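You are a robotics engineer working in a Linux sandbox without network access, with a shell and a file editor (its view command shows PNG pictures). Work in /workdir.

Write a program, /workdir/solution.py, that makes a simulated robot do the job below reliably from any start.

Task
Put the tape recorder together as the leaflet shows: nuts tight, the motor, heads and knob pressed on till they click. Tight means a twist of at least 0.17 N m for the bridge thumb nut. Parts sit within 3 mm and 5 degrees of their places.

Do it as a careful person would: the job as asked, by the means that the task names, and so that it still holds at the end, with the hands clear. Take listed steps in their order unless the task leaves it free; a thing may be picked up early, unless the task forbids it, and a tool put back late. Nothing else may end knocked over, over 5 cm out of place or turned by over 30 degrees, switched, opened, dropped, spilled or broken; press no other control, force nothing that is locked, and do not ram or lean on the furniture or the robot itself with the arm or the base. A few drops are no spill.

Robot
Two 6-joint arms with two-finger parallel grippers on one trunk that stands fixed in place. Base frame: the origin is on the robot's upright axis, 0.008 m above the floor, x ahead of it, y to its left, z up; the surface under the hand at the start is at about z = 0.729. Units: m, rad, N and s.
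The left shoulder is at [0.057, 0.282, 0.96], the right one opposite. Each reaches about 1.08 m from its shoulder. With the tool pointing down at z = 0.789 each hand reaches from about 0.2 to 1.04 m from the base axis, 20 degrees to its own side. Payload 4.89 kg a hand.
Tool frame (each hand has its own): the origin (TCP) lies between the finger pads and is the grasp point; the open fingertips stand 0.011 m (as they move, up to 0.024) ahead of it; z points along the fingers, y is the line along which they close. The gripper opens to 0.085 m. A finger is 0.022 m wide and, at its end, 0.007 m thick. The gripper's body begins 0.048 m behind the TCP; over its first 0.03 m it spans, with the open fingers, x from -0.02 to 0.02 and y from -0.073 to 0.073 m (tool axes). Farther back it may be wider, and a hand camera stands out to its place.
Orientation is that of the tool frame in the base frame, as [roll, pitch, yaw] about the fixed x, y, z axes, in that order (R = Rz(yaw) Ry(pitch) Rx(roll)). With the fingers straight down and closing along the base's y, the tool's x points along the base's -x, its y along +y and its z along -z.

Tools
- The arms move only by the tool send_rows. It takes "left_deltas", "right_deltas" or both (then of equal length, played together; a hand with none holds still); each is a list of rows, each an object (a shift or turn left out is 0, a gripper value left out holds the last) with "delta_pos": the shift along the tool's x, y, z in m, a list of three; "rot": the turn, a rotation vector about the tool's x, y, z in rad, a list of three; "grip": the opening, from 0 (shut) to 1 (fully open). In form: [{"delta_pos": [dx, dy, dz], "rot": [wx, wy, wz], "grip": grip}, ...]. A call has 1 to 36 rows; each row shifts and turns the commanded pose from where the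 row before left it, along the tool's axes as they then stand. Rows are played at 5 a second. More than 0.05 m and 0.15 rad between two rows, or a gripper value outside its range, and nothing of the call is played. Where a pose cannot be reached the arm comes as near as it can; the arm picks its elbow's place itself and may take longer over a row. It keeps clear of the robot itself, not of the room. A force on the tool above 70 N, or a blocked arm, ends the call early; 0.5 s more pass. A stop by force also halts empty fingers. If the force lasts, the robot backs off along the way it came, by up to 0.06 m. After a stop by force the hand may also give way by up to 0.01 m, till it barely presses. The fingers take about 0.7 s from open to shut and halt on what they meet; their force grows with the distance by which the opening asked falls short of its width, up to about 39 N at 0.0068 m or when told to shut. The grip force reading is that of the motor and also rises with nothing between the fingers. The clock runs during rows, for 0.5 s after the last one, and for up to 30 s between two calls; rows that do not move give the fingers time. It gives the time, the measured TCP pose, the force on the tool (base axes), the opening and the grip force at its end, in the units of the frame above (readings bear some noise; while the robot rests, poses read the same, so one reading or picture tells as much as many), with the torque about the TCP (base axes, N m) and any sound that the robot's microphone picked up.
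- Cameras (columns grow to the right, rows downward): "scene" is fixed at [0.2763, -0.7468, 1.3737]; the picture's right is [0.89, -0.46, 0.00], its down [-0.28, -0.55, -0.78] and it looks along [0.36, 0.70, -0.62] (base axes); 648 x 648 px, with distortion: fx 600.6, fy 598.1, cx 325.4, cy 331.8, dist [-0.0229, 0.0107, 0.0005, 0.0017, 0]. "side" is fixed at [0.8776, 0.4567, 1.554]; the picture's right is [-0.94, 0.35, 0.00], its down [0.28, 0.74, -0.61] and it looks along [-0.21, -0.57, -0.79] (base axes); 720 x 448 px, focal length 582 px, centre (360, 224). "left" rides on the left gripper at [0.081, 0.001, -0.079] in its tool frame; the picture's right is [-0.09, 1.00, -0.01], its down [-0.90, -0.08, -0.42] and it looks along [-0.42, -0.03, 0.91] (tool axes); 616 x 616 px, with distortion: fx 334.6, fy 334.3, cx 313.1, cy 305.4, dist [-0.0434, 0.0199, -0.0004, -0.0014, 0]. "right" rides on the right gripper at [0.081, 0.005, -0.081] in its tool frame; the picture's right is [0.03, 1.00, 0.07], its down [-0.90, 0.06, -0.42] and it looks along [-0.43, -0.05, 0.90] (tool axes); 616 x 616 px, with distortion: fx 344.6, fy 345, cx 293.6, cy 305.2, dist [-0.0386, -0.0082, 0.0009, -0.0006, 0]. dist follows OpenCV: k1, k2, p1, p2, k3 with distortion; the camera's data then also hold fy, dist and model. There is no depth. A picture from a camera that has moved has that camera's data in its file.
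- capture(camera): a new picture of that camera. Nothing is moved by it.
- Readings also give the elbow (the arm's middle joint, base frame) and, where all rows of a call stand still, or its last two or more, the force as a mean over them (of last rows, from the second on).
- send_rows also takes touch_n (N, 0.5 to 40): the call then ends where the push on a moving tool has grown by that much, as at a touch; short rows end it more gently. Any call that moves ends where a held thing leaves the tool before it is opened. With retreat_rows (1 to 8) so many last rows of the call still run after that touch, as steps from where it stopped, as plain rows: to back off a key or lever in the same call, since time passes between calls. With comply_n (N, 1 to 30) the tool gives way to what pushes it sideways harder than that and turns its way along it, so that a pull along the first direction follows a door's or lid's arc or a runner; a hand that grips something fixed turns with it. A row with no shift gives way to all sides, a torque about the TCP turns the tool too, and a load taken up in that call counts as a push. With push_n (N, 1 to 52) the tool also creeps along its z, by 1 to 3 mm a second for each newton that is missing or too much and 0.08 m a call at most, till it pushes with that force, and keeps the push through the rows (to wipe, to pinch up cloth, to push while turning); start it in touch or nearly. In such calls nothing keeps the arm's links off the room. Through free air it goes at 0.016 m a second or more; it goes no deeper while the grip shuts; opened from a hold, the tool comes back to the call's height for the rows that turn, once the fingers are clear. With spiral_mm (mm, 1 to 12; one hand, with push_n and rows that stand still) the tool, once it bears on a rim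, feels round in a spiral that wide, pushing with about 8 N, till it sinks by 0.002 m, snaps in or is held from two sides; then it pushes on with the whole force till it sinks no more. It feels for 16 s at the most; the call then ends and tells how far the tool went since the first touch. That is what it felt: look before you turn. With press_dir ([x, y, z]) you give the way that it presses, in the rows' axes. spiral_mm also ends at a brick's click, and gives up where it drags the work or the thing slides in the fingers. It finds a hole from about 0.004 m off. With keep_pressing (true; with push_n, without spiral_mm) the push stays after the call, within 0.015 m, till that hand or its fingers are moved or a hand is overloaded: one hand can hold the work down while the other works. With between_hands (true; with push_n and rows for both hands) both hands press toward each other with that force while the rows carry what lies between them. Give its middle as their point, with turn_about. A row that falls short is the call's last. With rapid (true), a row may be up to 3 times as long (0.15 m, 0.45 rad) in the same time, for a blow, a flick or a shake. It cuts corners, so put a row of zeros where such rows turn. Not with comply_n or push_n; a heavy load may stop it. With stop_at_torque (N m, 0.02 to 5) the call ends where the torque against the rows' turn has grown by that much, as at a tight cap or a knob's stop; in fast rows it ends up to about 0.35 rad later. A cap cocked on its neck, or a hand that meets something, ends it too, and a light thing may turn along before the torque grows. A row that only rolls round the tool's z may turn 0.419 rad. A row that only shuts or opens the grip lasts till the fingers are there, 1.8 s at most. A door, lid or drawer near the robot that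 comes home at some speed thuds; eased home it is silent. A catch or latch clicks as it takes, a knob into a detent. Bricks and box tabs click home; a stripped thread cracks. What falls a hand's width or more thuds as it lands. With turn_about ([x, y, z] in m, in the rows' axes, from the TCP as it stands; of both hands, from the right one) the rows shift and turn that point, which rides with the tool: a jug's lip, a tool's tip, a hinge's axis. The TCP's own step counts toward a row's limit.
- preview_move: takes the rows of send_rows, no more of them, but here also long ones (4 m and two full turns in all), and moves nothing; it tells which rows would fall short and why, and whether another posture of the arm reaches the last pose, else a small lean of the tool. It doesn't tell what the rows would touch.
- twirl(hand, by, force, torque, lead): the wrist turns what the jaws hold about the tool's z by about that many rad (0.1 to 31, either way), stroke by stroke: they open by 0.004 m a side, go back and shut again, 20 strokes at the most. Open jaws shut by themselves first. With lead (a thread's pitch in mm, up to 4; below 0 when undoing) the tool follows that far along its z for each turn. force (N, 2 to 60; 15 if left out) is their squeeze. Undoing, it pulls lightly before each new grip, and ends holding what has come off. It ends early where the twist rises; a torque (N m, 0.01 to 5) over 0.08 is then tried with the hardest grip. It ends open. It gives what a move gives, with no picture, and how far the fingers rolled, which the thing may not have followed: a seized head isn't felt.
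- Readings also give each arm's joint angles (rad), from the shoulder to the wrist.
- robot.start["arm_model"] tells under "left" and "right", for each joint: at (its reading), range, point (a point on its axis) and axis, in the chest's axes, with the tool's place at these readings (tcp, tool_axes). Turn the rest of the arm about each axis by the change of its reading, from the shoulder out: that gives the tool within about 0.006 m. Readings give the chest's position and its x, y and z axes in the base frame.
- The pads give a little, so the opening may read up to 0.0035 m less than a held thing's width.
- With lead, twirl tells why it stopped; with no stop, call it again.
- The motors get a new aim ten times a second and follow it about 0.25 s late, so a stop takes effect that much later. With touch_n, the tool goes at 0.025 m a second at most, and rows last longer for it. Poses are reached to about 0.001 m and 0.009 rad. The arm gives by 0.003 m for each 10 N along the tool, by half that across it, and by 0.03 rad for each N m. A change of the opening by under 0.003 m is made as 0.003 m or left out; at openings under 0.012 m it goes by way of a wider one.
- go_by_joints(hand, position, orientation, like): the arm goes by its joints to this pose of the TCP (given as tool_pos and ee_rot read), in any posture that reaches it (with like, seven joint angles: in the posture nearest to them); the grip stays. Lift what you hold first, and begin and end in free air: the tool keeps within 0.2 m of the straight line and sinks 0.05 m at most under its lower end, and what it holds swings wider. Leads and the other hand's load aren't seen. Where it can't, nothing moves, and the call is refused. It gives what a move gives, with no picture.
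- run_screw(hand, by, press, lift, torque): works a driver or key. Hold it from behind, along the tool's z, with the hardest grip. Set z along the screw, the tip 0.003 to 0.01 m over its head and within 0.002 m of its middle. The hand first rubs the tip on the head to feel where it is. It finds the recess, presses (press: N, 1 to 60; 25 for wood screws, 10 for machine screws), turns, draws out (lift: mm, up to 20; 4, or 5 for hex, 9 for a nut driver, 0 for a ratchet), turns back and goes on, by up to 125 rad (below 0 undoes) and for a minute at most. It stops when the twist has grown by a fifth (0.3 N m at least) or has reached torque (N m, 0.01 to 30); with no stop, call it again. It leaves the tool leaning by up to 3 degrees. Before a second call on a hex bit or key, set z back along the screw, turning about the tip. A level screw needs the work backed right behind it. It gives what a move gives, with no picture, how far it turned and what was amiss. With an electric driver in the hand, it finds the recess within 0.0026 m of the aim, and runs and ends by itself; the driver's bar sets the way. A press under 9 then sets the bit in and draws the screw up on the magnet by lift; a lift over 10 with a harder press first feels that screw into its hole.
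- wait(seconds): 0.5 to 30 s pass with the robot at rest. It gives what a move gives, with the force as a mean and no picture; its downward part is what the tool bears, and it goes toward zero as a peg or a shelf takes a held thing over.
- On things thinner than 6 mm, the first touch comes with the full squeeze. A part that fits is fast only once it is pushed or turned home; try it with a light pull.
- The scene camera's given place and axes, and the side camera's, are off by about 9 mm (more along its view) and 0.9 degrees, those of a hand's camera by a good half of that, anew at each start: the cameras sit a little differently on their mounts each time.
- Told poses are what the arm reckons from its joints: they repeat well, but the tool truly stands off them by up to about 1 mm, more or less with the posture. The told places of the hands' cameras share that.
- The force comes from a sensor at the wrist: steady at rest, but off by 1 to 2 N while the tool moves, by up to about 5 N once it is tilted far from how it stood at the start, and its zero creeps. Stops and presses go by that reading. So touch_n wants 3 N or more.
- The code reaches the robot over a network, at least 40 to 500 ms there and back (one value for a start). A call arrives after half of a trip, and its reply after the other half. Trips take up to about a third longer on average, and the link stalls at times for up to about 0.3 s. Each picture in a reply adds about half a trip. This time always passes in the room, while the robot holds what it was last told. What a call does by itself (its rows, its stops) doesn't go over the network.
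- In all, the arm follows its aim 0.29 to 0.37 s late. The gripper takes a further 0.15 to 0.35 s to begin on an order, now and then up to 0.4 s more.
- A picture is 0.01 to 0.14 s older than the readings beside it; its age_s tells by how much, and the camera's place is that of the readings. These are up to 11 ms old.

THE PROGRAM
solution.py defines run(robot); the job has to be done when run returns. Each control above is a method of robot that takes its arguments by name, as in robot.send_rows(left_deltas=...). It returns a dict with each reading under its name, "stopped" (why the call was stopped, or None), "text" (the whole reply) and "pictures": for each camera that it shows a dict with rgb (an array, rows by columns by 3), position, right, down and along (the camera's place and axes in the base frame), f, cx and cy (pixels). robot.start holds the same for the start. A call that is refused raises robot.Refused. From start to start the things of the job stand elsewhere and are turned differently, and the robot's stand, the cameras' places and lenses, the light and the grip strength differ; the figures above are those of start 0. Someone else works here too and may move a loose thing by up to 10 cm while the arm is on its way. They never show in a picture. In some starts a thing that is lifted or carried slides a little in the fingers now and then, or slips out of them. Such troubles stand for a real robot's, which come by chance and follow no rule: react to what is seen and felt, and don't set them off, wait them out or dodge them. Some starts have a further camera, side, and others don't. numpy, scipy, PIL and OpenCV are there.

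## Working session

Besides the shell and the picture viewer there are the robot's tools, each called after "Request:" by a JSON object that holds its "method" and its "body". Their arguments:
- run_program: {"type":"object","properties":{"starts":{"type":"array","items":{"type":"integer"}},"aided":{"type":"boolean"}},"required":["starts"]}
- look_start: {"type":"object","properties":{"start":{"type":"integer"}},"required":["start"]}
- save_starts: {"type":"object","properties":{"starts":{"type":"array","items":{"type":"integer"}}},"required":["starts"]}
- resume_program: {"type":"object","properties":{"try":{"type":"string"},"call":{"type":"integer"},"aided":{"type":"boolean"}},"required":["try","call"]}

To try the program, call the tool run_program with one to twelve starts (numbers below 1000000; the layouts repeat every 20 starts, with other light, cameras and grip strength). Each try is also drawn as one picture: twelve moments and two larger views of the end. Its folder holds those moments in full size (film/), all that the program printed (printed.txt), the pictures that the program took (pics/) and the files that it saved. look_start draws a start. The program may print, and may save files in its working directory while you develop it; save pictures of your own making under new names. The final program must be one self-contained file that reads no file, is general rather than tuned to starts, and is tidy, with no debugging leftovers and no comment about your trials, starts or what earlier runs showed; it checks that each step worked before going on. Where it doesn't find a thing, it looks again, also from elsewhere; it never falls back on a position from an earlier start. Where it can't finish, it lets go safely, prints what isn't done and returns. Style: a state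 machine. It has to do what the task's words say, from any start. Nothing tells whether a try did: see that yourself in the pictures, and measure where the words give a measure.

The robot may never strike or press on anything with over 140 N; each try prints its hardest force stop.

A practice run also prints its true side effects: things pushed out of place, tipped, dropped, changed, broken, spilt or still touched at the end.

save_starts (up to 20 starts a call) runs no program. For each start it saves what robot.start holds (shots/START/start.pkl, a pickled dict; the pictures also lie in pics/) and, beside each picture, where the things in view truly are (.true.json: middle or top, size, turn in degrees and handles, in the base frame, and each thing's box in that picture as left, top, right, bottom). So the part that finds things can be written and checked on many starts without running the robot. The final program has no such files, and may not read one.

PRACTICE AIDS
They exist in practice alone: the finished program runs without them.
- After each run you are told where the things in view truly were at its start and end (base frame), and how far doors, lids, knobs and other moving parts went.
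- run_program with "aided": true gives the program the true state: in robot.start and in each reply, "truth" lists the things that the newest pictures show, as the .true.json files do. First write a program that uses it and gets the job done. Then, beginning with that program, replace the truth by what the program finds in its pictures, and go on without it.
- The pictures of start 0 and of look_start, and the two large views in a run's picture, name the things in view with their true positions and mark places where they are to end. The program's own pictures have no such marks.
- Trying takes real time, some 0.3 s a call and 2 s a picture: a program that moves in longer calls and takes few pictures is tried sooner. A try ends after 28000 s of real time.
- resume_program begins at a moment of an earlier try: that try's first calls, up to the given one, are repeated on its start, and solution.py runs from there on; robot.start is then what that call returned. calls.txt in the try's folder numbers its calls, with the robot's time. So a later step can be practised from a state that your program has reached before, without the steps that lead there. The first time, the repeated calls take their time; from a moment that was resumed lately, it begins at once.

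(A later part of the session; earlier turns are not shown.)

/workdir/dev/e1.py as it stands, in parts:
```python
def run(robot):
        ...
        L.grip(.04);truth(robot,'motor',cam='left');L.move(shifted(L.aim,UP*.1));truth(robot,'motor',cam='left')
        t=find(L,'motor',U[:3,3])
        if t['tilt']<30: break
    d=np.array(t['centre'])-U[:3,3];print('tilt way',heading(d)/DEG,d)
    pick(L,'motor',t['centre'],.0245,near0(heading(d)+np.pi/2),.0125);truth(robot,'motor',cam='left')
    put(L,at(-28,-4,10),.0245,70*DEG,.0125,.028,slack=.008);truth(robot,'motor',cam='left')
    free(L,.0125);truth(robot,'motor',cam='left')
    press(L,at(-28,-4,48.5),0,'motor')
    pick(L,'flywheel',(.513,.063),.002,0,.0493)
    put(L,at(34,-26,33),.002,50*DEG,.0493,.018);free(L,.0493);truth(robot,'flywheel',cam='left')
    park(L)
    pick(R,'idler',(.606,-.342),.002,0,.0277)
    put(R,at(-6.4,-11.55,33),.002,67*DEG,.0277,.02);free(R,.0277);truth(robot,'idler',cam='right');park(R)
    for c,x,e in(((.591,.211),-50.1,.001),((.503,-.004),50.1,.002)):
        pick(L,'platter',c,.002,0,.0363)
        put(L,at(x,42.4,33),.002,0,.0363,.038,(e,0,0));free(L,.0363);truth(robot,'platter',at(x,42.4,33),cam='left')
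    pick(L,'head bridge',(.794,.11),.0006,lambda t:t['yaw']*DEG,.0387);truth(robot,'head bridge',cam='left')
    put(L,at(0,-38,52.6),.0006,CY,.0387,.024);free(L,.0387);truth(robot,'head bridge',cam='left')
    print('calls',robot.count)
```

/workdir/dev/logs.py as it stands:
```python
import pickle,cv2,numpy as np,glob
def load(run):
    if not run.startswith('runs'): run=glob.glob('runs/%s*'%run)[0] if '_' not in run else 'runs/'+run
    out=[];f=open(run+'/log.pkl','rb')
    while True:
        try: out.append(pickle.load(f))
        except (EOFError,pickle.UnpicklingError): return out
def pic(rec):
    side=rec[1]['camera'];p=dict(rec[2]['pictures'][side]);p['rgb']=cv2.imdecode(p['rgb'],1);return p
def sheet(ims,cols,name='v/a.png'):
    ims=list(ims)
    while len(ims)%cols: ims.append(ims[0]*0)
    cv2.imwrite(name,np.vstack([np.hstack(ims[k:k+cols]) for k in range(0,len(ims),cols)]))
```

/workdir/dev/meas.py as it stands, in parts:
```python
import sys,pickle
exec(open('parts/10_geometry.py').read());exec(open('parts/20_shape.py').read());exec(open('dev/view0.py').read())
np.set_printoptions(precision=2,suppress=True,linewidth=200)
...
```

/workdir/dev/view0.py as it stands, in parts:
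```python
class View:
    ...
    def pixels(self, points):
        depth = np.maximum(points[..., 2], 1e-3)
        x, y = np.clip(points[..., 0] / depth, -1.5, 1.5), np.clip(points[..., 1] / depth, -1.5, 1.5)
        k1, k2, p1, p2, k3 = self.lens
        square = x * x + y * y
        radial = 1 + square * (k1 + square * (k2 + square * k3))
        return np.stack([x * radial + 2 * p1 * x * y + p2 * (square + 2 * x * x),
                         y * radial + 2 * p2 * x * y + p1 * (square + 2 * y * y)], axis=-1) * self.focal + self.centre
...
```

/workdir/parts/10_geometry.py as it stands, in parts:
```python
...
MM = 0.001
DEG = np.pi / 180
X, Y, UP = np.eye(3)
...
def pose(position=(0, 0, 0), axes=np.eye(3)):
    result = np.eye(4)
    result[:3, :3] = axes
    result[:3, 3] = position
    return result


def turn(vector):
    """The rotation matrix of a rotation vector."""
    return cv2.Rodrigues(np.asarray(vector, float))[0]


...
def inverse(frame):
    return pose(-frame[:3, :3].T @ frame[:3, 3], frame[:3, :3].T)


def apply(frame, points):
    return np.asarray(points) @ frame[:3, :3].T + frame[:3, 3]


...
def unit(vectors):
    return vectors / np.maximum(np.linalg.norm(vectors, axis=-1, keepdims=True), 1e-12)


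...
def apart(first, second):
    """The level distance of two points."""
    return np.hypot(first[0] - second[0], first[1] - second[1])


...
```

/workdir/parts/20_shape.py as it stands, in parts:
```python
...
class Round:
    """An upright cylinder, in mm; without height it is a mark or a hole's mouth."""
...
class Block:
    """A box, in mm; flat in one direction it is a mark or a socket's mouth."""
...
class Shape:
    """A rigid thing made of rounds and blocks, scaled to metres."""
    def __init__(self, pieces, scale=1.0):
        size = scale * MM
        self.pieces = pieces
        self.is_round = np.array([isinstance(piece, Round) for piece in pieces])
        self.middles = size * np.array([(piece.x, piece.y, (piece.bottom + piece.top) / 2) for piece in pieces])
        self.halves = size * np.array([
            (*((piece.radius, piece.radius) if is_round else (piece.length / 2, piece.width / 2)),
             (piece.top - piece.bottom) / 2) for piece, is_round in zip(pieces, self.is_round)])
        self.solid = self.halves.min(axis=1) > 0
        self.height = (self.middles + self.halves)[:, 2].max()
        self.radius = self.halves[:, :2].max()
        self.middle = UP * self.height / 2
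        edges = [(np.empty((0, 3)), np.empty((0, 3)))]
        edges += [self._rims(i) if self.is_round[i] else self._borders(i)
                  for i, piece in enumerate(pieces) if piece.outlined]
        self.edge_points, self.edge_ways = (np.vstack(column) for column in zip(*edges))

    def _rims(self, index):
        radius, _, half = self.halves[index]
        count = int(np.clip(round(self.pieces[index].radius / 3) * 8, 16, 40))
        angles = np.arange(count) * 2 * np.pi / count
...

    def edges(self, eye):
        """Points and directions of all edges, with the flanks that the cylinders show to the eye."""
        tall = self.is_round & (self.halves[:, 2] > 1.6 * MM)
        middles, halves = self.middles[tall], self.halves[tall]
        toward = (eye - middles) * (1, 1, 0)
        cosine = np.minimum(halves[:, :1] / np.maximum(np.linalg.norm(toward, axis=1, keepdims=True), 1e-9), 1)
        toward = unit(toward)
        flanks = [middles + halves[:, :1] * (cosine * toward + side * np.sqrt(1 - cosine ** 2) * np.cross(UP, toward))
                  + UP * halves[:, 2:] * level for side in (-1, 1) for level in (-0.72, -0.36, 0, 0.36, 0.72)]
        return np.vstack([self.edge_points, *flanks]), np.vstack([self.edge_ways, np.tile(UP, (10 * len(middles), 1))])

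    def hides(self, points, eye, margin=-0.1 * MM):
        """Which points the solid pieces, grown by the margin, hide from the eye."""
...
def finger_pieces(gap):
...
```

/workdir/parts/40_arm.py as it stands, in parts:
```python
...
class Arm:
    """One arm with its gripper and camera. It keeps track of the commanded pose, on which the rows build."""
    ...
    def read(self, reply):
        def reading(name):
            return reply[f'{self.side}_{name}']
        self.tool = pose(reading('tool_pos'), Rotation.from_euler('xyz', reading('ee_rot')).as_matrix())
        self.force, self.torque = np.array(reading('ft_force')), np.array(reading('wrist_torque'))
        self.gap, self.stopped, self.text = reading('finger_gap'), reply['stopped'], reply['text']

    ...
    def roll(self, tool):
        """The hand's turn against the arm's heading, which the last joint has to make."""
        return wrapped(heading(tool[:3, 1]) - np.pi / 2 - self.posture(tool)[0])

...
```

```bash
cd /workdir && cat runs/013*/printed.txt | sed 's/ T \[[^]]*\]//; s/\[ *0\.[0-9]* *-\?0\.[0-9]* *0\.[0-9]* *\] F/F/; s/stopped in row//' | cut -c1-200 | head -90
```

```text
  truth [('erase head', [0.812, -0.319, 0.735], 160.0, 90, [0.729, 0.741])]
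strain 0.14885236730097506 0.0
5 at F [ 1.  -0.2 -0.8] gap 0.0355 | 
6 gripped F [ 0.7 -0.2 -0.6] gap 0.0155 | 
  truth [('erase head', [0.812, -0.319, 0.735], 159.0, 90, [0.729, 0.741])]
  truth [('erase head', [0.809, -0.327, 0.748], 160.0, 0, [0.74, 0.756])]
10 set -0.7 F [ 1.2 -1.6  1.4] gap 0.0155 |  8 (right hand): TOUCH
  truth [('erase head', [0.809, -0.327, 0.737], 160.0, 0, [0.729, 0.745])]
  truth [('erase head', [0.809, -0.327, 0.737], 160.0, 0, [0.729, 0.745])]
21 gripped erase F [0.4 0.2 1. ] gap 0.0118 | 
  truth [('erase head', [0.809, -0.327, 0.833], 160.0, 0, [0.825, 0.841])]
27 put short [-0.   0.1  7.4] F [-0.4  0.3  1.2] gap 0.0118 |  11 (right hand): TOUCH
28 put short [-0.   0.1  7.5] F [-0.2  0.2  0.7] gap 0.0118 |  4 (right hand): TOUCH
29 put short [-0.   0.1  7.5] F [0.9 0.3 0.5] gap 0.0118 |  3 (right hand): TOUCH
30 spiral short [-1.9  0.2  6.4] F [ 0.8 -0.2  0.8] gap 0.0118 | the right tool went since the first touch: [-0.002, 0.0002, -0.0006] /  3 (right hand): it sank and bears again, or is held from two si
  truth [('erase head', [0.648, -0.134, 0.796], 86.0, 1, [0.788, 0.804])]
  drift [-0.9  0.6 -0.2]
  truth [('erase head', [0.648, -0.134, 0.796], 86.0, 1, [0.788, 0.804])]
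38 touch short 6.5 F [ 0.2 -0.8  1.3] gap 0.0 |  10 (right hand): TOUCH
39 push 8 short 6.4 F [-0.2 -1.1  7.4] gap 0.0 | 
40 push 14 short 6.1 F [ 0.4 -1.9 13.1] gap 0.0 | 
41 push 20 short 4.5 F [ 1.2 -1.7 19. ] gap 0.0 | 
42 push 28 short 3.6 F [ 0.1 -2.8 27.9] gap 0.0 | 
43 push 36 short 3.4 F [-0.5 -4.3 36.6] gap 0.0 | 
44 push 48 short 3.1 F [-3.4 -5.6 47.6] gap 0.0 | 
  drift [  0.4  -0.8 -25.4]
  truth [('erase head', [0.649, -0.134, 0.793], 87.0, 4, [0.784, 0.801])]
  truth [('play head', [0.615, 0.095, 0.735], 7.0, 90, [0.729, 0.741])]
strain 0.0 0.0
54 at F [-0.9  3.2  0.5] gap 0.0352 | 
55 gripped F [-0.7  3.1  0.4] gap 0.0155 | 
  truth [('play head', [0.615, 0.095, 0.735], 7.0, 90, [0.729, 0.741])]
  truth [('play head', [0.614, 0.103, 0.747], 7.0, 1, [0.739, 0.755])]
59 set 0.3 F [ 0.2 -2.9  2.7] gap 0.0155 |  8 (left hand): TOUCH
  truth [('play head', [0.614, 0.104, 0.737], 7.0, 0, [0.729, 0.745])]
  truth [('play head', [0.614, 0.104, 0.737], 7.0, 0, [0.729, 0.745])]
70 gripped play F [ 0.7 -0.3  0.6] gap 0.0118 | 
  truth [('play head', [0.614, 0.105, 0.833], 7.0, 0, [0.825, 0.84])]
76 put short [-0.8 -0.6  6.3] F [-0.5 -0.7  0.3] gap 0.0118 |  11 (left hand): TOUCH
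77 put short [-0.8 -0.6  6.3] F [ 0.4 -0.7  0.2] gap 0.0118 |  3 (left hand): TOUCH
78 put short [-0.8 -0.6  6.4] F [-0.1 -0.3  1. ] gap 0.0118 |  3 (left hand): TOUCH
79 spiral short [-2.1  1.1  3.9] F [0.7 0.4 0. ] gap 0.0118 | the left tool went since the first touch: [-0.0013, 0.0016, -0.0026] /  3 (left hand): it sank and bears again, or is held from two sides;
  truth [('play head', [0.646, -0.159, 0.793], 86.0, 0, [0.786, 0.801])]
  drift [ 0.   0.1 -0.1]
  truth [('play head', [0.646, -0.159, 0.793], 86.0, 0, [0.786, 0.801])]
87 touch short 4.3 F [ 0.6 -0.6  1. ] gap 0.0 |  11 (left hand): TOUCH
88 push 8 short 4.2 F [-0.2  0.8  7.9] gap 0.0 | 
89 push 14 short 1.9 F [-0.5  1.6 12. ] gap 0.0 | 
90 push 20 short 0.2 F [-3.3  3.4 18.8] gap 0.0 | heard: snap
91 push 28 short -0.0 F [-5.8  5.2 28.1] gap 0.0 | 
92 push 36 short -0.2 F [-7.4  6.7 35.5] gap 0.0 | 
93 push 48 short -0.3 F [-10.7   9.5  48.9] gap 0.0 | 
  drift [ -0.4   0.2 -30.6]
  truth [('play head', [0.646, -0.159, 0.789], 86.0, 0, [0.782, 0.797])]
  truth [('tape guide', [0.486, -0.158, 0.736], 28.0, 0, [0.729, 0.742])]
104 gripped guide F [0.8 0.1 0.6] gap 0.0111 | 
109 put short [ 0.7  1.3 11.8] F [ 0.1 -0.1  1.8] gap 0.0111 |  9 (right hand): TOUCH
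110 put short [-0.1  1.1 11.5] F [ 0.2 -0.6  1.6] gap 0.0111 |  3 (right hand): TOUCH
111 put short [ 0.   1.1 11.3] F [ 1.1 -0.4  0.8] gap 0.0111 |  3 (right hand): TOUCH
112 spiral short [-1.2  2.5 10.2] F [-0.9 -0.7  7.2] gap 0.0107 | the right tool went since the first touch: [-0.0014, 0.0014, -0.001]
  drift [-0.7 -0.5 -3.1]
  truth [('tape guide', [0.653, -0.112, 0.788], -41.0, 0, [0.782, 0.795])]
  truth [('tape guide', [0.562, -0.231, 0.736], 146.0, 0, [0.729, 0.742])]
122 gripped guide F [0.8 0.  1.1] gap 0.0115 | 
127 put short [-1.8  0.6 -0.7] F [-2.9  1.2  4.2] gap 0.0115 | 
  drift [-1.1  0.2 -0.2]
  truth [('tape guide', [0.648, -0.211, 0.788], -167.0, 0, [0.782, 0.795])]
  truth [('pinch roller', [0.571, -0.426, 0.735], 5.0, 0, [0.729, 0.741])]
  truth [('pinch roller', [0.571, -0.426, 0.735], 5.0, 0, [0.729, 0.741])]
140 gripped pinch F [0.2 0.3 1.3] gap 0.017 | 
145 put short [ 1.  -0.3 17.2] F [0.8 0.4 1.4] gap 0.017 |  7 (right hand): TOUCH
146 put short [ 0.9 -0.1 17.2] F [0.2 0.3 1.4] gap 0.017 |  3 (right hand): TOUCH
147 put short [ 0.7 -0.1 17.2] F [0.4 0.5 1.5] gap 0.017 |  3 (right hand): TOUCH
148 spiral short [ 1.7 -2.3 17.2] F [1.7 0.9 7.6] gap 0.017 | the right tool went since the first touch: [0.0004, -0.0023, -0.0003]
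  drift [-1.5  0.  -4. ]
  truth [('pinch roller', [0.639, -0.199, 0.797], 0.0, 62, [0.784, 0.81])]
  truth []
Traceback (most recent call last):
  File "solution.py", line 415, in run
    pick(R,'knob',(.766,-.435),.004,0,.0185)
    ~~~~^^^^^^^^^^^^^^^^^^^^^^^^^^^^^^^^^^^^
  File "solution.py", line 360, in pick
    t=find(a,name,c);c=t['centre'];y=yaw(t) if callable(yaw) else yaw
  File "solution.py", line 356, in find
    if apart(t['centre'],c)<.02: return t
             ~^^^^^^^^^^
```

```bash
cd /workdir
python3 -c "
exec(open('dev/logs.py').read())
L=load('013')
ims=[]
for i,r in enumerate(L[:100]):
    if r[0]=='capture' and i in(3,7,15,26,35,48,64,75,84,97):
        im=pic(r)['rgb'][::-1,::-1,::-1][130:330,210:410];im=cv2.resize(im,(380,380),interpolation=cv2.INTER_CUBIC);im=(255*(im/255.)**.7).astype(np.uint8);cv2.putText(im,str(i),(5,20),0,.7,(0,255,0),2);ims.append(im)
sheet(ims,5)
"
```

```text
(no output)
```

View /workdir/v/a.png

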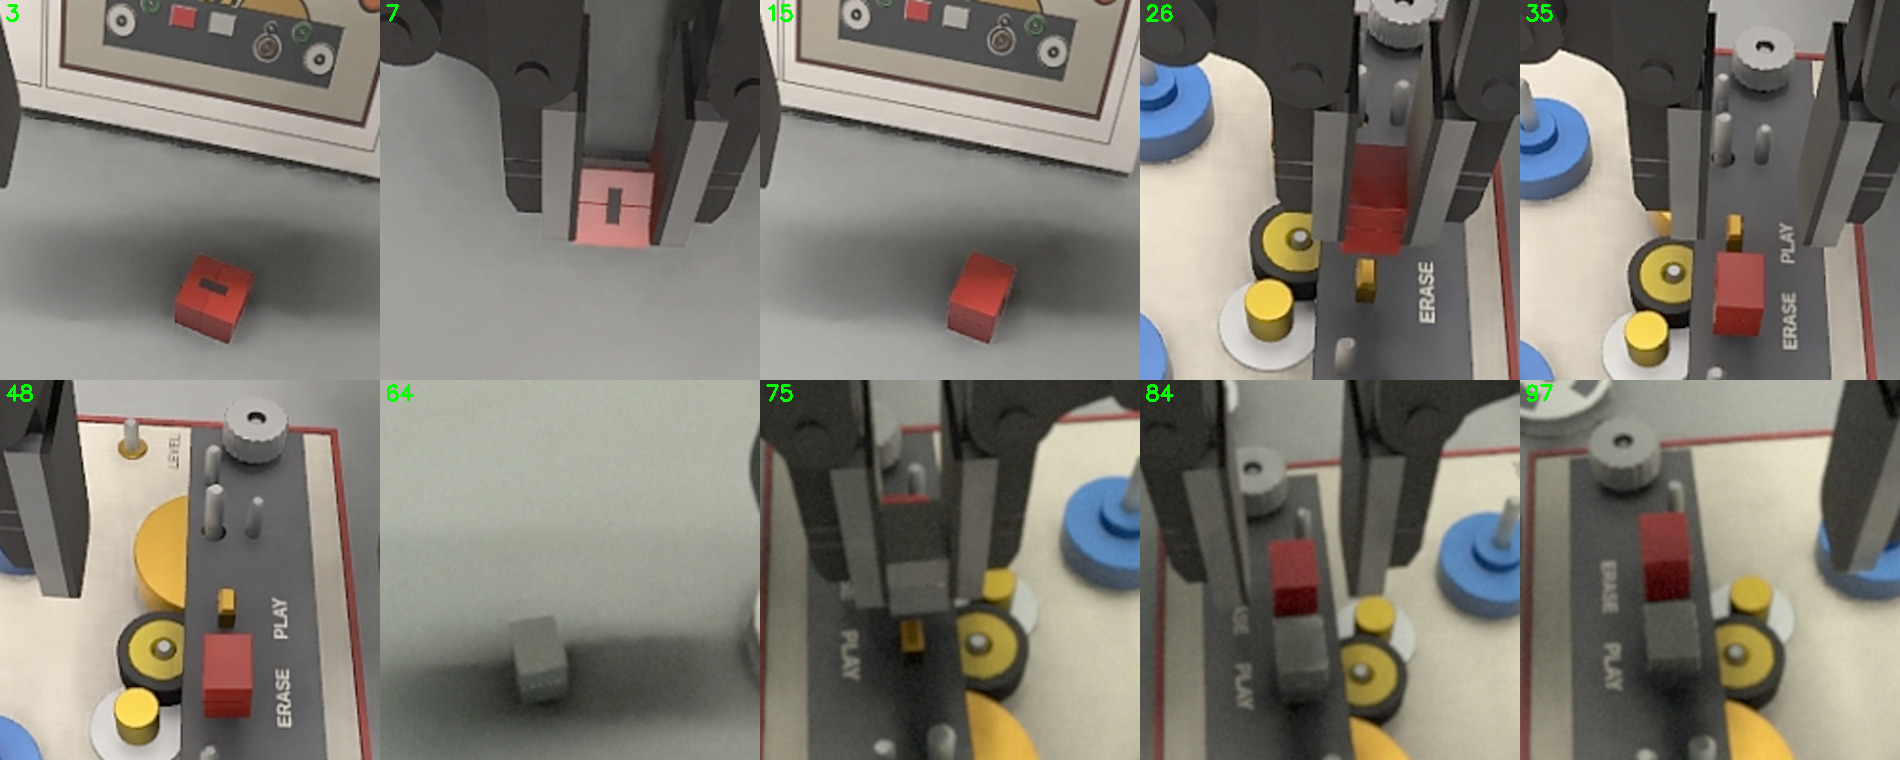

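```bash
cd /workdir && python3 - <<'EOF'
s=open('parts/20_shape.py').read()
s=s.replace("""        self.edge_points, self.edge_ways = (np.vstack(column) for column in zip(*edges))
""","""        self.edge_points, self.edge_ways = (np.vstack(column) for column in zip(*edges))
        spots = [self._spots(i) for i in range(len(pieces))]
        self.spots = np.vstack(spots)
        self.paints = np.repeat([piece.paint for piece in pieces], [len(points) for points in spots])
""")
s=s.replace("""    def edges(self, eye):""","""    def _spots(self, index):
        \"\"\"Points on the faces of a piece where its paint is looked for.\"\"\"
        if self.is_round[index]:
            ring = [(np.cos(angle), np.sin(angle)) for angle in np.arange(8) * np.pi / 4]
            spots = [(x * part, y * part, z) for x, y in ring for part, z in ((0.8, -1), (1, 0), (0.8, 1))]
        else:
            spots = [np.roll((side, a, b), axis) for axis in range(3) for side in (-1, 1)
                     for a in (-0.6, 0.6) for b in (-0.6, 0.6) if self.solid[index] or not self.halves[index, axis]]
        return self.middles[index] + np.unique(np.array(spots) * self.halves[index], axis=0) \\
            if self.solid[index] or not self.is_round[index] else \\
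            self.middles[index] + np.array(spots[::3]) * self.halves[index]

    def edges(self, eye):""")
open('parts/20_shape.py','w').write(s)
EOF
cat > parts/25_kinds.py <<'EOF'


# --------------------------------------------------------------------------------------------------- the kit's parts
# Sizes are in mm for a kit of scale one. The case's x points to the right and its y to the back.

DECK, WASHER, PILLAR, PLATE = 32.0, 33.0, 52.6, 4.0
SUPPLY, TAKE_UP, MOTOR_HOLE = (-50.1, 42.4), (50.1, 42.4), (-28.0, -4.0)
IDLER_PIN, FLYWHEEL_PIN, KNOB_PIN = (-6.4, -11.55), (34.0, -26.0), (98.1, 6.1)
STUDS = ((-72.0, -40.0), (72.0, -40.0))
BRIDGE_MIDDLE = (0.0, -38.0)
BRIDGE_HOLES, GUIDE_PINS = ((-72.0, -2.0), (72.0, -2.0)), ((-52.0, 13.0), (56.0, 13.0))
CAPSTAN_HOLE, ROLLER_PIN, ERASE_PEG, PLAY_PEG = (34.0, 12.0), (34.0, -1.0), (-28.0, 8.5), (0.0, 8.5)


@dataclass(eq=False)
class Kind:
    """A sort of part: its pieces, the paint that betrays it, and the ways it may lie, the usual one first."""
    name: str
    pieces: list
    key_paint: str
    rests: tuple = ((0, 0),)
    is_round: bool = True
    reversible: bool = False
    handle: int = 0


def pin(place, top):
    return [Round(6.2, WASHER, WASHER, '', *place), Round(2.95, WASHER, top - 2.3, '', *place),
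            Round(2.0, top - 2.3, top, '', *place, outlined=False)]


def stud(place):
    return [Round(5.8, DECK, PILLAR, '', *place), Round(3.0, PILLAR, 67.5, '', *place),
            Round(2.0, 67.5, 69.5, '', *place, outlined=False)]


def head(name, paint):
    pieces = [Block(17, 13, 0, 17, paint), Block(3, 0, 5, 13, 'dark', y=6.5), Block(12, 8, 0, 0, '')]
    return Kind(name, pieces, paint, ((90, 0), (0, 0), (-90, 0), (180, 0), (0, 90), (0, -90)), is_round=False)


def wheel(name, radius, height, core, paint, bore):
    faces = [Round(*size) for level in (0, height) for size in ((core, level, level, paint), (bore, level, level, ''))]
    return Kind(name, [Round(radius, 0, height, 'black'), *faces], 'black', ((0, 0), (90, 0)), reversible=True)


def reel(name, paint, core):
    pieces = [Round(29, 0, 1.5, ''), Round(29, 10.5, 12, paint), core, Round(3.6, 12, 12, '')]
    return Kind(name, pieces, paint, reversible=True)


CASE = Kind('case', [
    Block(225.7, 154.6, 0, DECK, 'cream', y=0.4, outlined=False), Block(225.7, 154.6, DECK, DECK, '', y=0.4),
    Block(232.1, 161, 32.9, 32.9, '', y=0.4), Round(13.4, DECK, DECK, '', *MOTOR_HOLE),
    *[Block(3.2, 161, 0, 32.9, 'red', side * 114.45, 0.4, False) for side in (-1, 1)],
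    *[Block(232.1, 3.2, 0, 32.9, 'red', 0, 0.4 + side * 78.9, False) for side in (-1, 1)],
    *pin(SUPPLY, 72), *pin(TAKE_UP, 72), *pin(IDLER_PIN, 49.5), *pin(FLYWHEEL_PIN, 45.5), *pin(KNOB_PIN, 46.5),
    *stud(STUDS[0]), *stud(STUDS[1])], 'red', is_round=False)
BRIDGE = Kind('bridge', [
    Block(168, 42, 0, PLATE, 'dark'), Round(4.2, PLATE, PLATE, '', *CAPSTAN_HOLE),
    *[Round(3.7, PLATE, PLATE, '', *place) for place in BRIDGE_HOLES],
    *[Round(2.75, PLATE, 18, '', *place) for place in (*GUIDE_PINS, ROLLER_PIN)],
    *[Round(2.0, 18, 20, '', *place, outlined=False) for place in (*GUIDE_PINS, ROLLER_PIN)],
    *[Block(9, 5, PLATE, 11.5, 'brass', *place) for place in (ERASE_PEG, PLAY_PEG)]], 'dark', is_round=False)
FLYWHEEL = Kind('flywheel', [Round(26.7, 0, 14, 'brass'), Round(3, 14, 40, ''), Round(2, 40, 42, '', outlined=False)],
                'brass', ((0, 0), (131, 0)))
MOTOR = Kind('motor', [Round(13, 0, 22, 'steel'), Round(15.7, 22, 24, 'steel'), Round(6.8, 24, 38, 'brass')],
             'brass', ((82, 0), (0, 0)), handle=2)
PLATTER = Kind('platter', [Round(19.7, 0, 12, 'blue'), Round(8.6, 12, 18, 'blue'), Round(3.1, 18, 18, '')],
               'blue', ((0, 0), (90, 0), (180, 0)))
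NUT = Kind('thumb nut', [Round(10.5, 5, 15, 'steel'), Round(7, 0, 5, 'steel'), Round(3.3, 15, 15, '')],
           'steel', ((0, 0), (90, 0), (180, 0)))
GUIDE = Kind('tape guide', [Round(6.5, 0, 1.9, 'green'), Round(5.5, 1.9, 12.1, 'green', outlined=False),
                            Round(6.5, 12.1, 14, 'green'), Round(3.65, 14, 14, '')],
             'green', ((0, 0), (90, 0)), reversible=True)
KNOB = Kind('knob', [Round(10, 0, 16, 'orange'), Round(8.5, 16, 17, 'orange', outlined=False), Round(4, 0, 0, '')],
            'orange', ((0, 0), (90, 0), (180, 0)))
IDLER, ROLLER = wheel('idler', 15, 12, 10.8, 'yellow', 3.9), wheel('pinch roller', 9.25, 12.7, 5.7, 'brass', 3.65)
ERASE_HEAD, PLAY_HEAD = head('erase head', 'red'), head('play head', 'steel')
FULL_REEL = reel('full reel', 'tan', Round(27, 1.5, 10.5, '', outlined=False))
EMPTY_REEL = reel('empty reel', 'white', Round(11, 1.5, 10.5, '', outlined=False))
EOF
cat > parts/30_vision.py <<'EOF'


# ---------------------------------------------------------------------------------------------------------- pictures

class View:
    """A picture of a hand's camera, with the state of that hand."""

    def __init__(self, picture, arm):
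        self.arm, self.tool, self.gap = arm, arm.tool.copy(), arm.gap
        self.fingers = Shape(finger_pieces(arm.gap))
        self.image = cv2.GaussianBlur(np.asarray(picture['rgb'], np.float32), (0, 0), 0.7)
        axes = np.column_stack([picture['right'], picture['down'], picture['along']])
        self.told = pose(picture['position'], Rotation.from_matrix(axes).as_matrix())
        self.focal = np.array([picture['f'], picture.get('fy', picture['f'])])
        self.centre = np.array([picture['cx'], picture['cy']])
        self.lens = np.asarray(picture.get('dist', np.zeros(5)), float)

    @property
    def frame(self):
        return self.told @ self.arm.camera_fix

    @property
    def eye(self):
        return self.frame[:3, 3]

    def project(self, points):
        points = apply(inverse(self.frame), points)
        depth = np.maximum(points[..., 2], 1e-3)
        x, y = np.clip(points[..., 0] / depth, -1.5, 1.5), np.clip(points[..., 1] / depth, -1.5, 1.5)
        k1, k2, p1, p2, k3 = self.lens
        square = x * x + y * y
        radial = 1 + square * (k1 + square * (k2 + square * k3))
        return np.stack([x * radial + 2 * p1 * x * y + p2 * (square + 2 * x * x),
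                         y * radial + 2 * p2 * x * y + p1 * (square + 2 * y * y)], axis=-1) * self.focal + self.centre

    def frames(self, pixels):
        return ((pixels > 6) & (pixels < np.array(self.image.shape[1::-1]) - 7)).all(axis=-1)

    def shows(self, points, margin=4 * MM):
        """Which points lie in the picture and clear of the fingers."""
        to_tool = inverse(self.tool)
        return self.frames(self.project(points)) \
            & ~self.fingers.hides(apply(to_tool, points), apply(to_tool, self.eye), margin)

    def sample(self, pixels):
        places = np.asarray(pixels, np.float32).reshape(len(pixels), -1, 2)
        colours = cv2.remap(self.image, places, None, cv2.INTER_CUBIC, borderMode=cv2.BORDER_REPLICATE)
        return colours.reshape(*pixels.shape[:-1], 3)
EOF
cat > dev/off.py <<'EOF'
import os;os.environ['OMP_NUM_THREADS']='1';os.environ['OPENBLAS_NUM_THREADS']='1'
import glob,sys
exec(open('dev/logs.py').read())
for _f in sorted(glob.glob('parts/*.py')): exec(compile(open(_f).read(),_f,'exec'))
np.set_printoptions(precision=2,suppress=True,linewidth=200)
SURVEYS=sorted(glob.glob('runs/00[67]_start*'),key=lambda r:int(r.split('start')[1]))
NAMES={'case':CASE,'head bridge':BRIDGE,'flywheel':FLYWHEEL,'motor':MOTOR,'platter':PLATTER,'nut':NUT,'guide':GUIDE,'knob':KNOB,'idler':IDLER,'pinch':ROLLER,'erase':ERASE_HEAD,'play':PLAY_HEAD,'full':FULL_REEL,'empty':EMPTY_REEL}
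class Fake:
    def __init__(s,start): s.start=start
def replay(run):
    L=load(run);rb=Fake(L[0][2]);arms={s:Arm(rb,s) for s in('left','right')};views=[];truth=[]
    for i,r in enumerate(L):
        if 'refused' in r[2]: continue
        for t in r[2].get('truth') or []:
            if not any(u['name']==t['name'] and apart(u['centre'],t['centre'])<.01 for u in truth): truth.append(t)
        if r[0]=='capture':
            p=pic(r);v=View(p,arms[r[1]['camera']]);v.raw=p['rgb'];v.call=i;v.truth=r[2].get('truth');views.append(v)
        elif 'left_tool_pos' in r[2]:
            for a in arms.values(): a.read(r[2])
    return arms,views,truth
def kind_of(t): return next((k for n,k in NAMES.items() if n in t['name']),None)
def true_scale(truth): return [t for t in truth if 'case' in t['name']][0]['size'][0]/.232
def true_frame(t,s):
    k=kind_of(t);R=turn(UP*t['yaw']*DEG)
    if k is MOTOR: R=turn(UP*(t['yaw']-90)*DEG)@turn(X*t['tilt']*DEG)
    elif k in(ERASE_HEAD,PLAY_HEAD): R=R@turn(X*t['tilt']*DEG)
    return pose(np.array(t['centre'])-R@Shape(k.pieces,s).middle,R)
EOF
cat > dev/c1.py <<'EOF'
exec(open('dev/off.py').read())
import collections
D=collections.defaultdict(list)
for run in SURVEYS:
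    arms,views,truth=replay(run);s=true_scale(truth)
    c=true_frame([t for t in truth if 'case' in t['name']][0],s)[:3,3]
    g=np.array([(x,y,c[2]) for x in np.arange(.45,.85,.01) for y in np.arange(-.3,.3,.01)])
    for a in arms.values():
        px=np.vstack([v.sample(v.project(g[v.shows(g,.01)])) for v in views if v.arm is a]);a.white=np.median(px,0)
    print(run,[a.white.round() for a in arms.values()])
    for t in truth:
        k=kind_of(t)
        if not k or (t['tilt']>2 and t['tilt']<70): continue
        F=true_frame(t,s);sh=Shape(k.pieces,s)
        for v in views:
            if np.linalg.norm(v.eye-F[:3,3])>.4: continue
            eye=apply(inverse(F),v.eye)
            if not v.shows(F[None,:3,3],.015)[0]: continue
            p,w=sh.edges(eye);ok=~sh.hides(p,eye);uv=v.project(apply(F,p[ok]));n=unit(v.project(apply(F,p[ok]+w[ok]*1e-4))-uv)[:,::-1]*(1,-1)
            S=np.array([(x,y) for x in range(-12,13) for y in range(-12,13)])
            q=uv[None]+S[:,None];e=np.linalg.norm(v.sample(q+n)-v.sample(q-n),axis=2);d=S[(e/(e+20)).mean(1).argmax()]
            ok=~sh.hides(sh.spots,eye)&v.shows(apply(F,sh.spots),.01)
            col=v.sample(v.project(apply(F,sh.spots))+d)/v.arm.white
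            for pt,cc in zip(sh.paints[ok],col[ok]):
                if pt: D[k.name,pt].append(cc)
for key,c in sorted(D.items(),key=lambda kv:kv[0][1]):
    h=cv2.cvtColor(np.array(c,np.float32)[None],cv2.COLOR_RGB2HSV)[0];h[:,0]=(h[:,0]+60)%360-60
    print('%-24s'%(key[0]+' '+key[1]),len(c),*[np.percentile(h[:,j],[5,20,50,80,95]).round(0 if j==0 else 2) for j in range(3)])
EOF
python3 dev/c1.py
```

```text
runs/007_start0 [array([116., 114., 100.], dtype=float32), array([149., 145., 138.], dtype=float32)]
runs/006_start1 [array([146., 153., 145.], dtype=float32), array([134., 152., 142.], dtype=float32)]
runs/007_start2 [array([162., 159., 151.], dtype=float32), array([161., 170., 156.], dtype=float32)]
runs/006_start3 [array([189., 194., 181.], dtype=float32), array([187., 196., 194.], dtype=float32)]
runs/006_start5 [array([119., 126., 115.], dtype=float32), array([113., 124., 120.], dtype=float32)]
runs/006_start7 [array([115., 134., 119.], dtype=float32), array([114., 118., 109.], dtype=float32)]
runs/007_start8 [array([146., 148., 135.], dtype=float32), array([192., 203., 180.], dtype=float32)]
runs/007_start9 [array([141., 138., 140.], dtype=float32), array([130., 141., 138.], dtype=float32)]
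runs/007_start12 [array([129., 145., 143.], dtype=float32), array([140., 145., 146.], dtype=float32)]
runs/007_start14 [array([134., 142., 143.], dtype=float32), array([166., 168., 155.], dtype=float32)]
runs/007_start16 [array([135., 135., 137.], dtype=float32), array([138., 152., 143.], dtype=float32)]
runs/007_start18 [array([130., 137., 145.], dtype=float32), array([150., 173., 181.], dtype=float32)]
idler black              491 [ 34.  40.  47. 201. 231.] [0.03 0.06 0.31 0.53 0.61] [0.09 0.24 0.38 0.53 0.72]
pinch roller black       559 [  6.  33.  43. 201. 231.] [0.02 0.04 0.14 0.34 0.54] [0.09 0.18 0.34 0.47 0.84]
platter blue             1865 [210. 211. 215. 219. 222.] [0.34 0.46 0.57 0.67 0.79] [0.41 0.67 0.99 1.2  1.39]
flywheel brass           316 [36. 39. 44. 46. 53.] [0.16 0.46 0.62 0.74 0.76] [0.57 0.78 1.26 1.69 2.05]
bridge brass             1122 [ 22.  35.  40.  45. 234.] [0.04 0.16 0.46 0.62 0.73] [0.2  0.27 0.45 0.74 1.19]
pinch roller brass       364 [34. 37. 40. 47. 61.] [0.25 0.44 0.53 0.61 0.77] [0.36 0.7  1.09 1.41 1.58]
motor brass              347 [ 34.  38.  41.  45. 118.] [0.05 0.13 0.41 0.65 0.75] [0.47 0.57 0.68 0.83 1.16]
case cream               250 [17. 24. 33. 39. 46.] [0.05 0.07 0.09 0.1  0.12] [0.73 1.01 1.25 1.51 1.69]
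bridge dark              369 [ 29. 199. 217. 234. 248.] [0.02 0.04 0.06 0.09 0.22] [0.22 0.33 0.47 0.64 0.79]
erase head dark          168 [-11.  -4.   0.   6.   9.] [0.25 0.38 0.51 0.61 0.71] [0.5  0.61 0.8  1.03 1.34]
play head dark           144 [109. 193. 218. 243. 270.] [0.01 0.02 0.04 0.07 0.08] [0.5  0.6  0.74 0.95 1.29]
tape guide green         1853 [124. 128. 136. 145. 156.] [0.08 0.18 0.33 0.47 0.55] [0.38 0.53 0.76 0.99 1.11]
case red                 1454 [-19.  -8.   4. 187. 234.] [0.02 0.04 0.16 0.41 0.51] [0.36 0.55 0.81 1.09 1.34]
erase head red           521 [-11.  -3.   1.   7.  12.] [0.09 0.3  0.5  0.67 0.75] [0.41 0.55 0.85 1.22 1.47]
motor steel              657 [ 30.  78. 205. 218. 239.] [0.01 0.03 0.05 0.08 0.14] [0.42 0.53 0.67 0.85 1.2 ]
thumb nut steel          1038 [-49.  11. 217. 260. 289.] [0.01 0.02 0.03 0.05 0.08] [0.6  0.8  1.14 1.48 1.74]
play head steel          444 [153. 194. 214. 234. 263.] [0.01 0.03 0.05 0.07 0.11] [0.54 0.68 0.9  1.31 1.66]
full reel tan            348 [13. 22. 27. 31. 34.] [0.14 0.27 0.41 0.51 0.57] [0.54 0.73 0.93 1.24 1.48]
empty reel white         375 [-46. 205. 224. 251. 279.] [0.01 0.02 0.04 0.06 0.11] [0.58 0.77 1.04 1.41 1.77]
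idler yellow             322 [38. 41. 45. 49. 50.] [0.5  0.58 0.67 0.74 0.81] [0.98 1.22 1.37 1.53 1.64]
```

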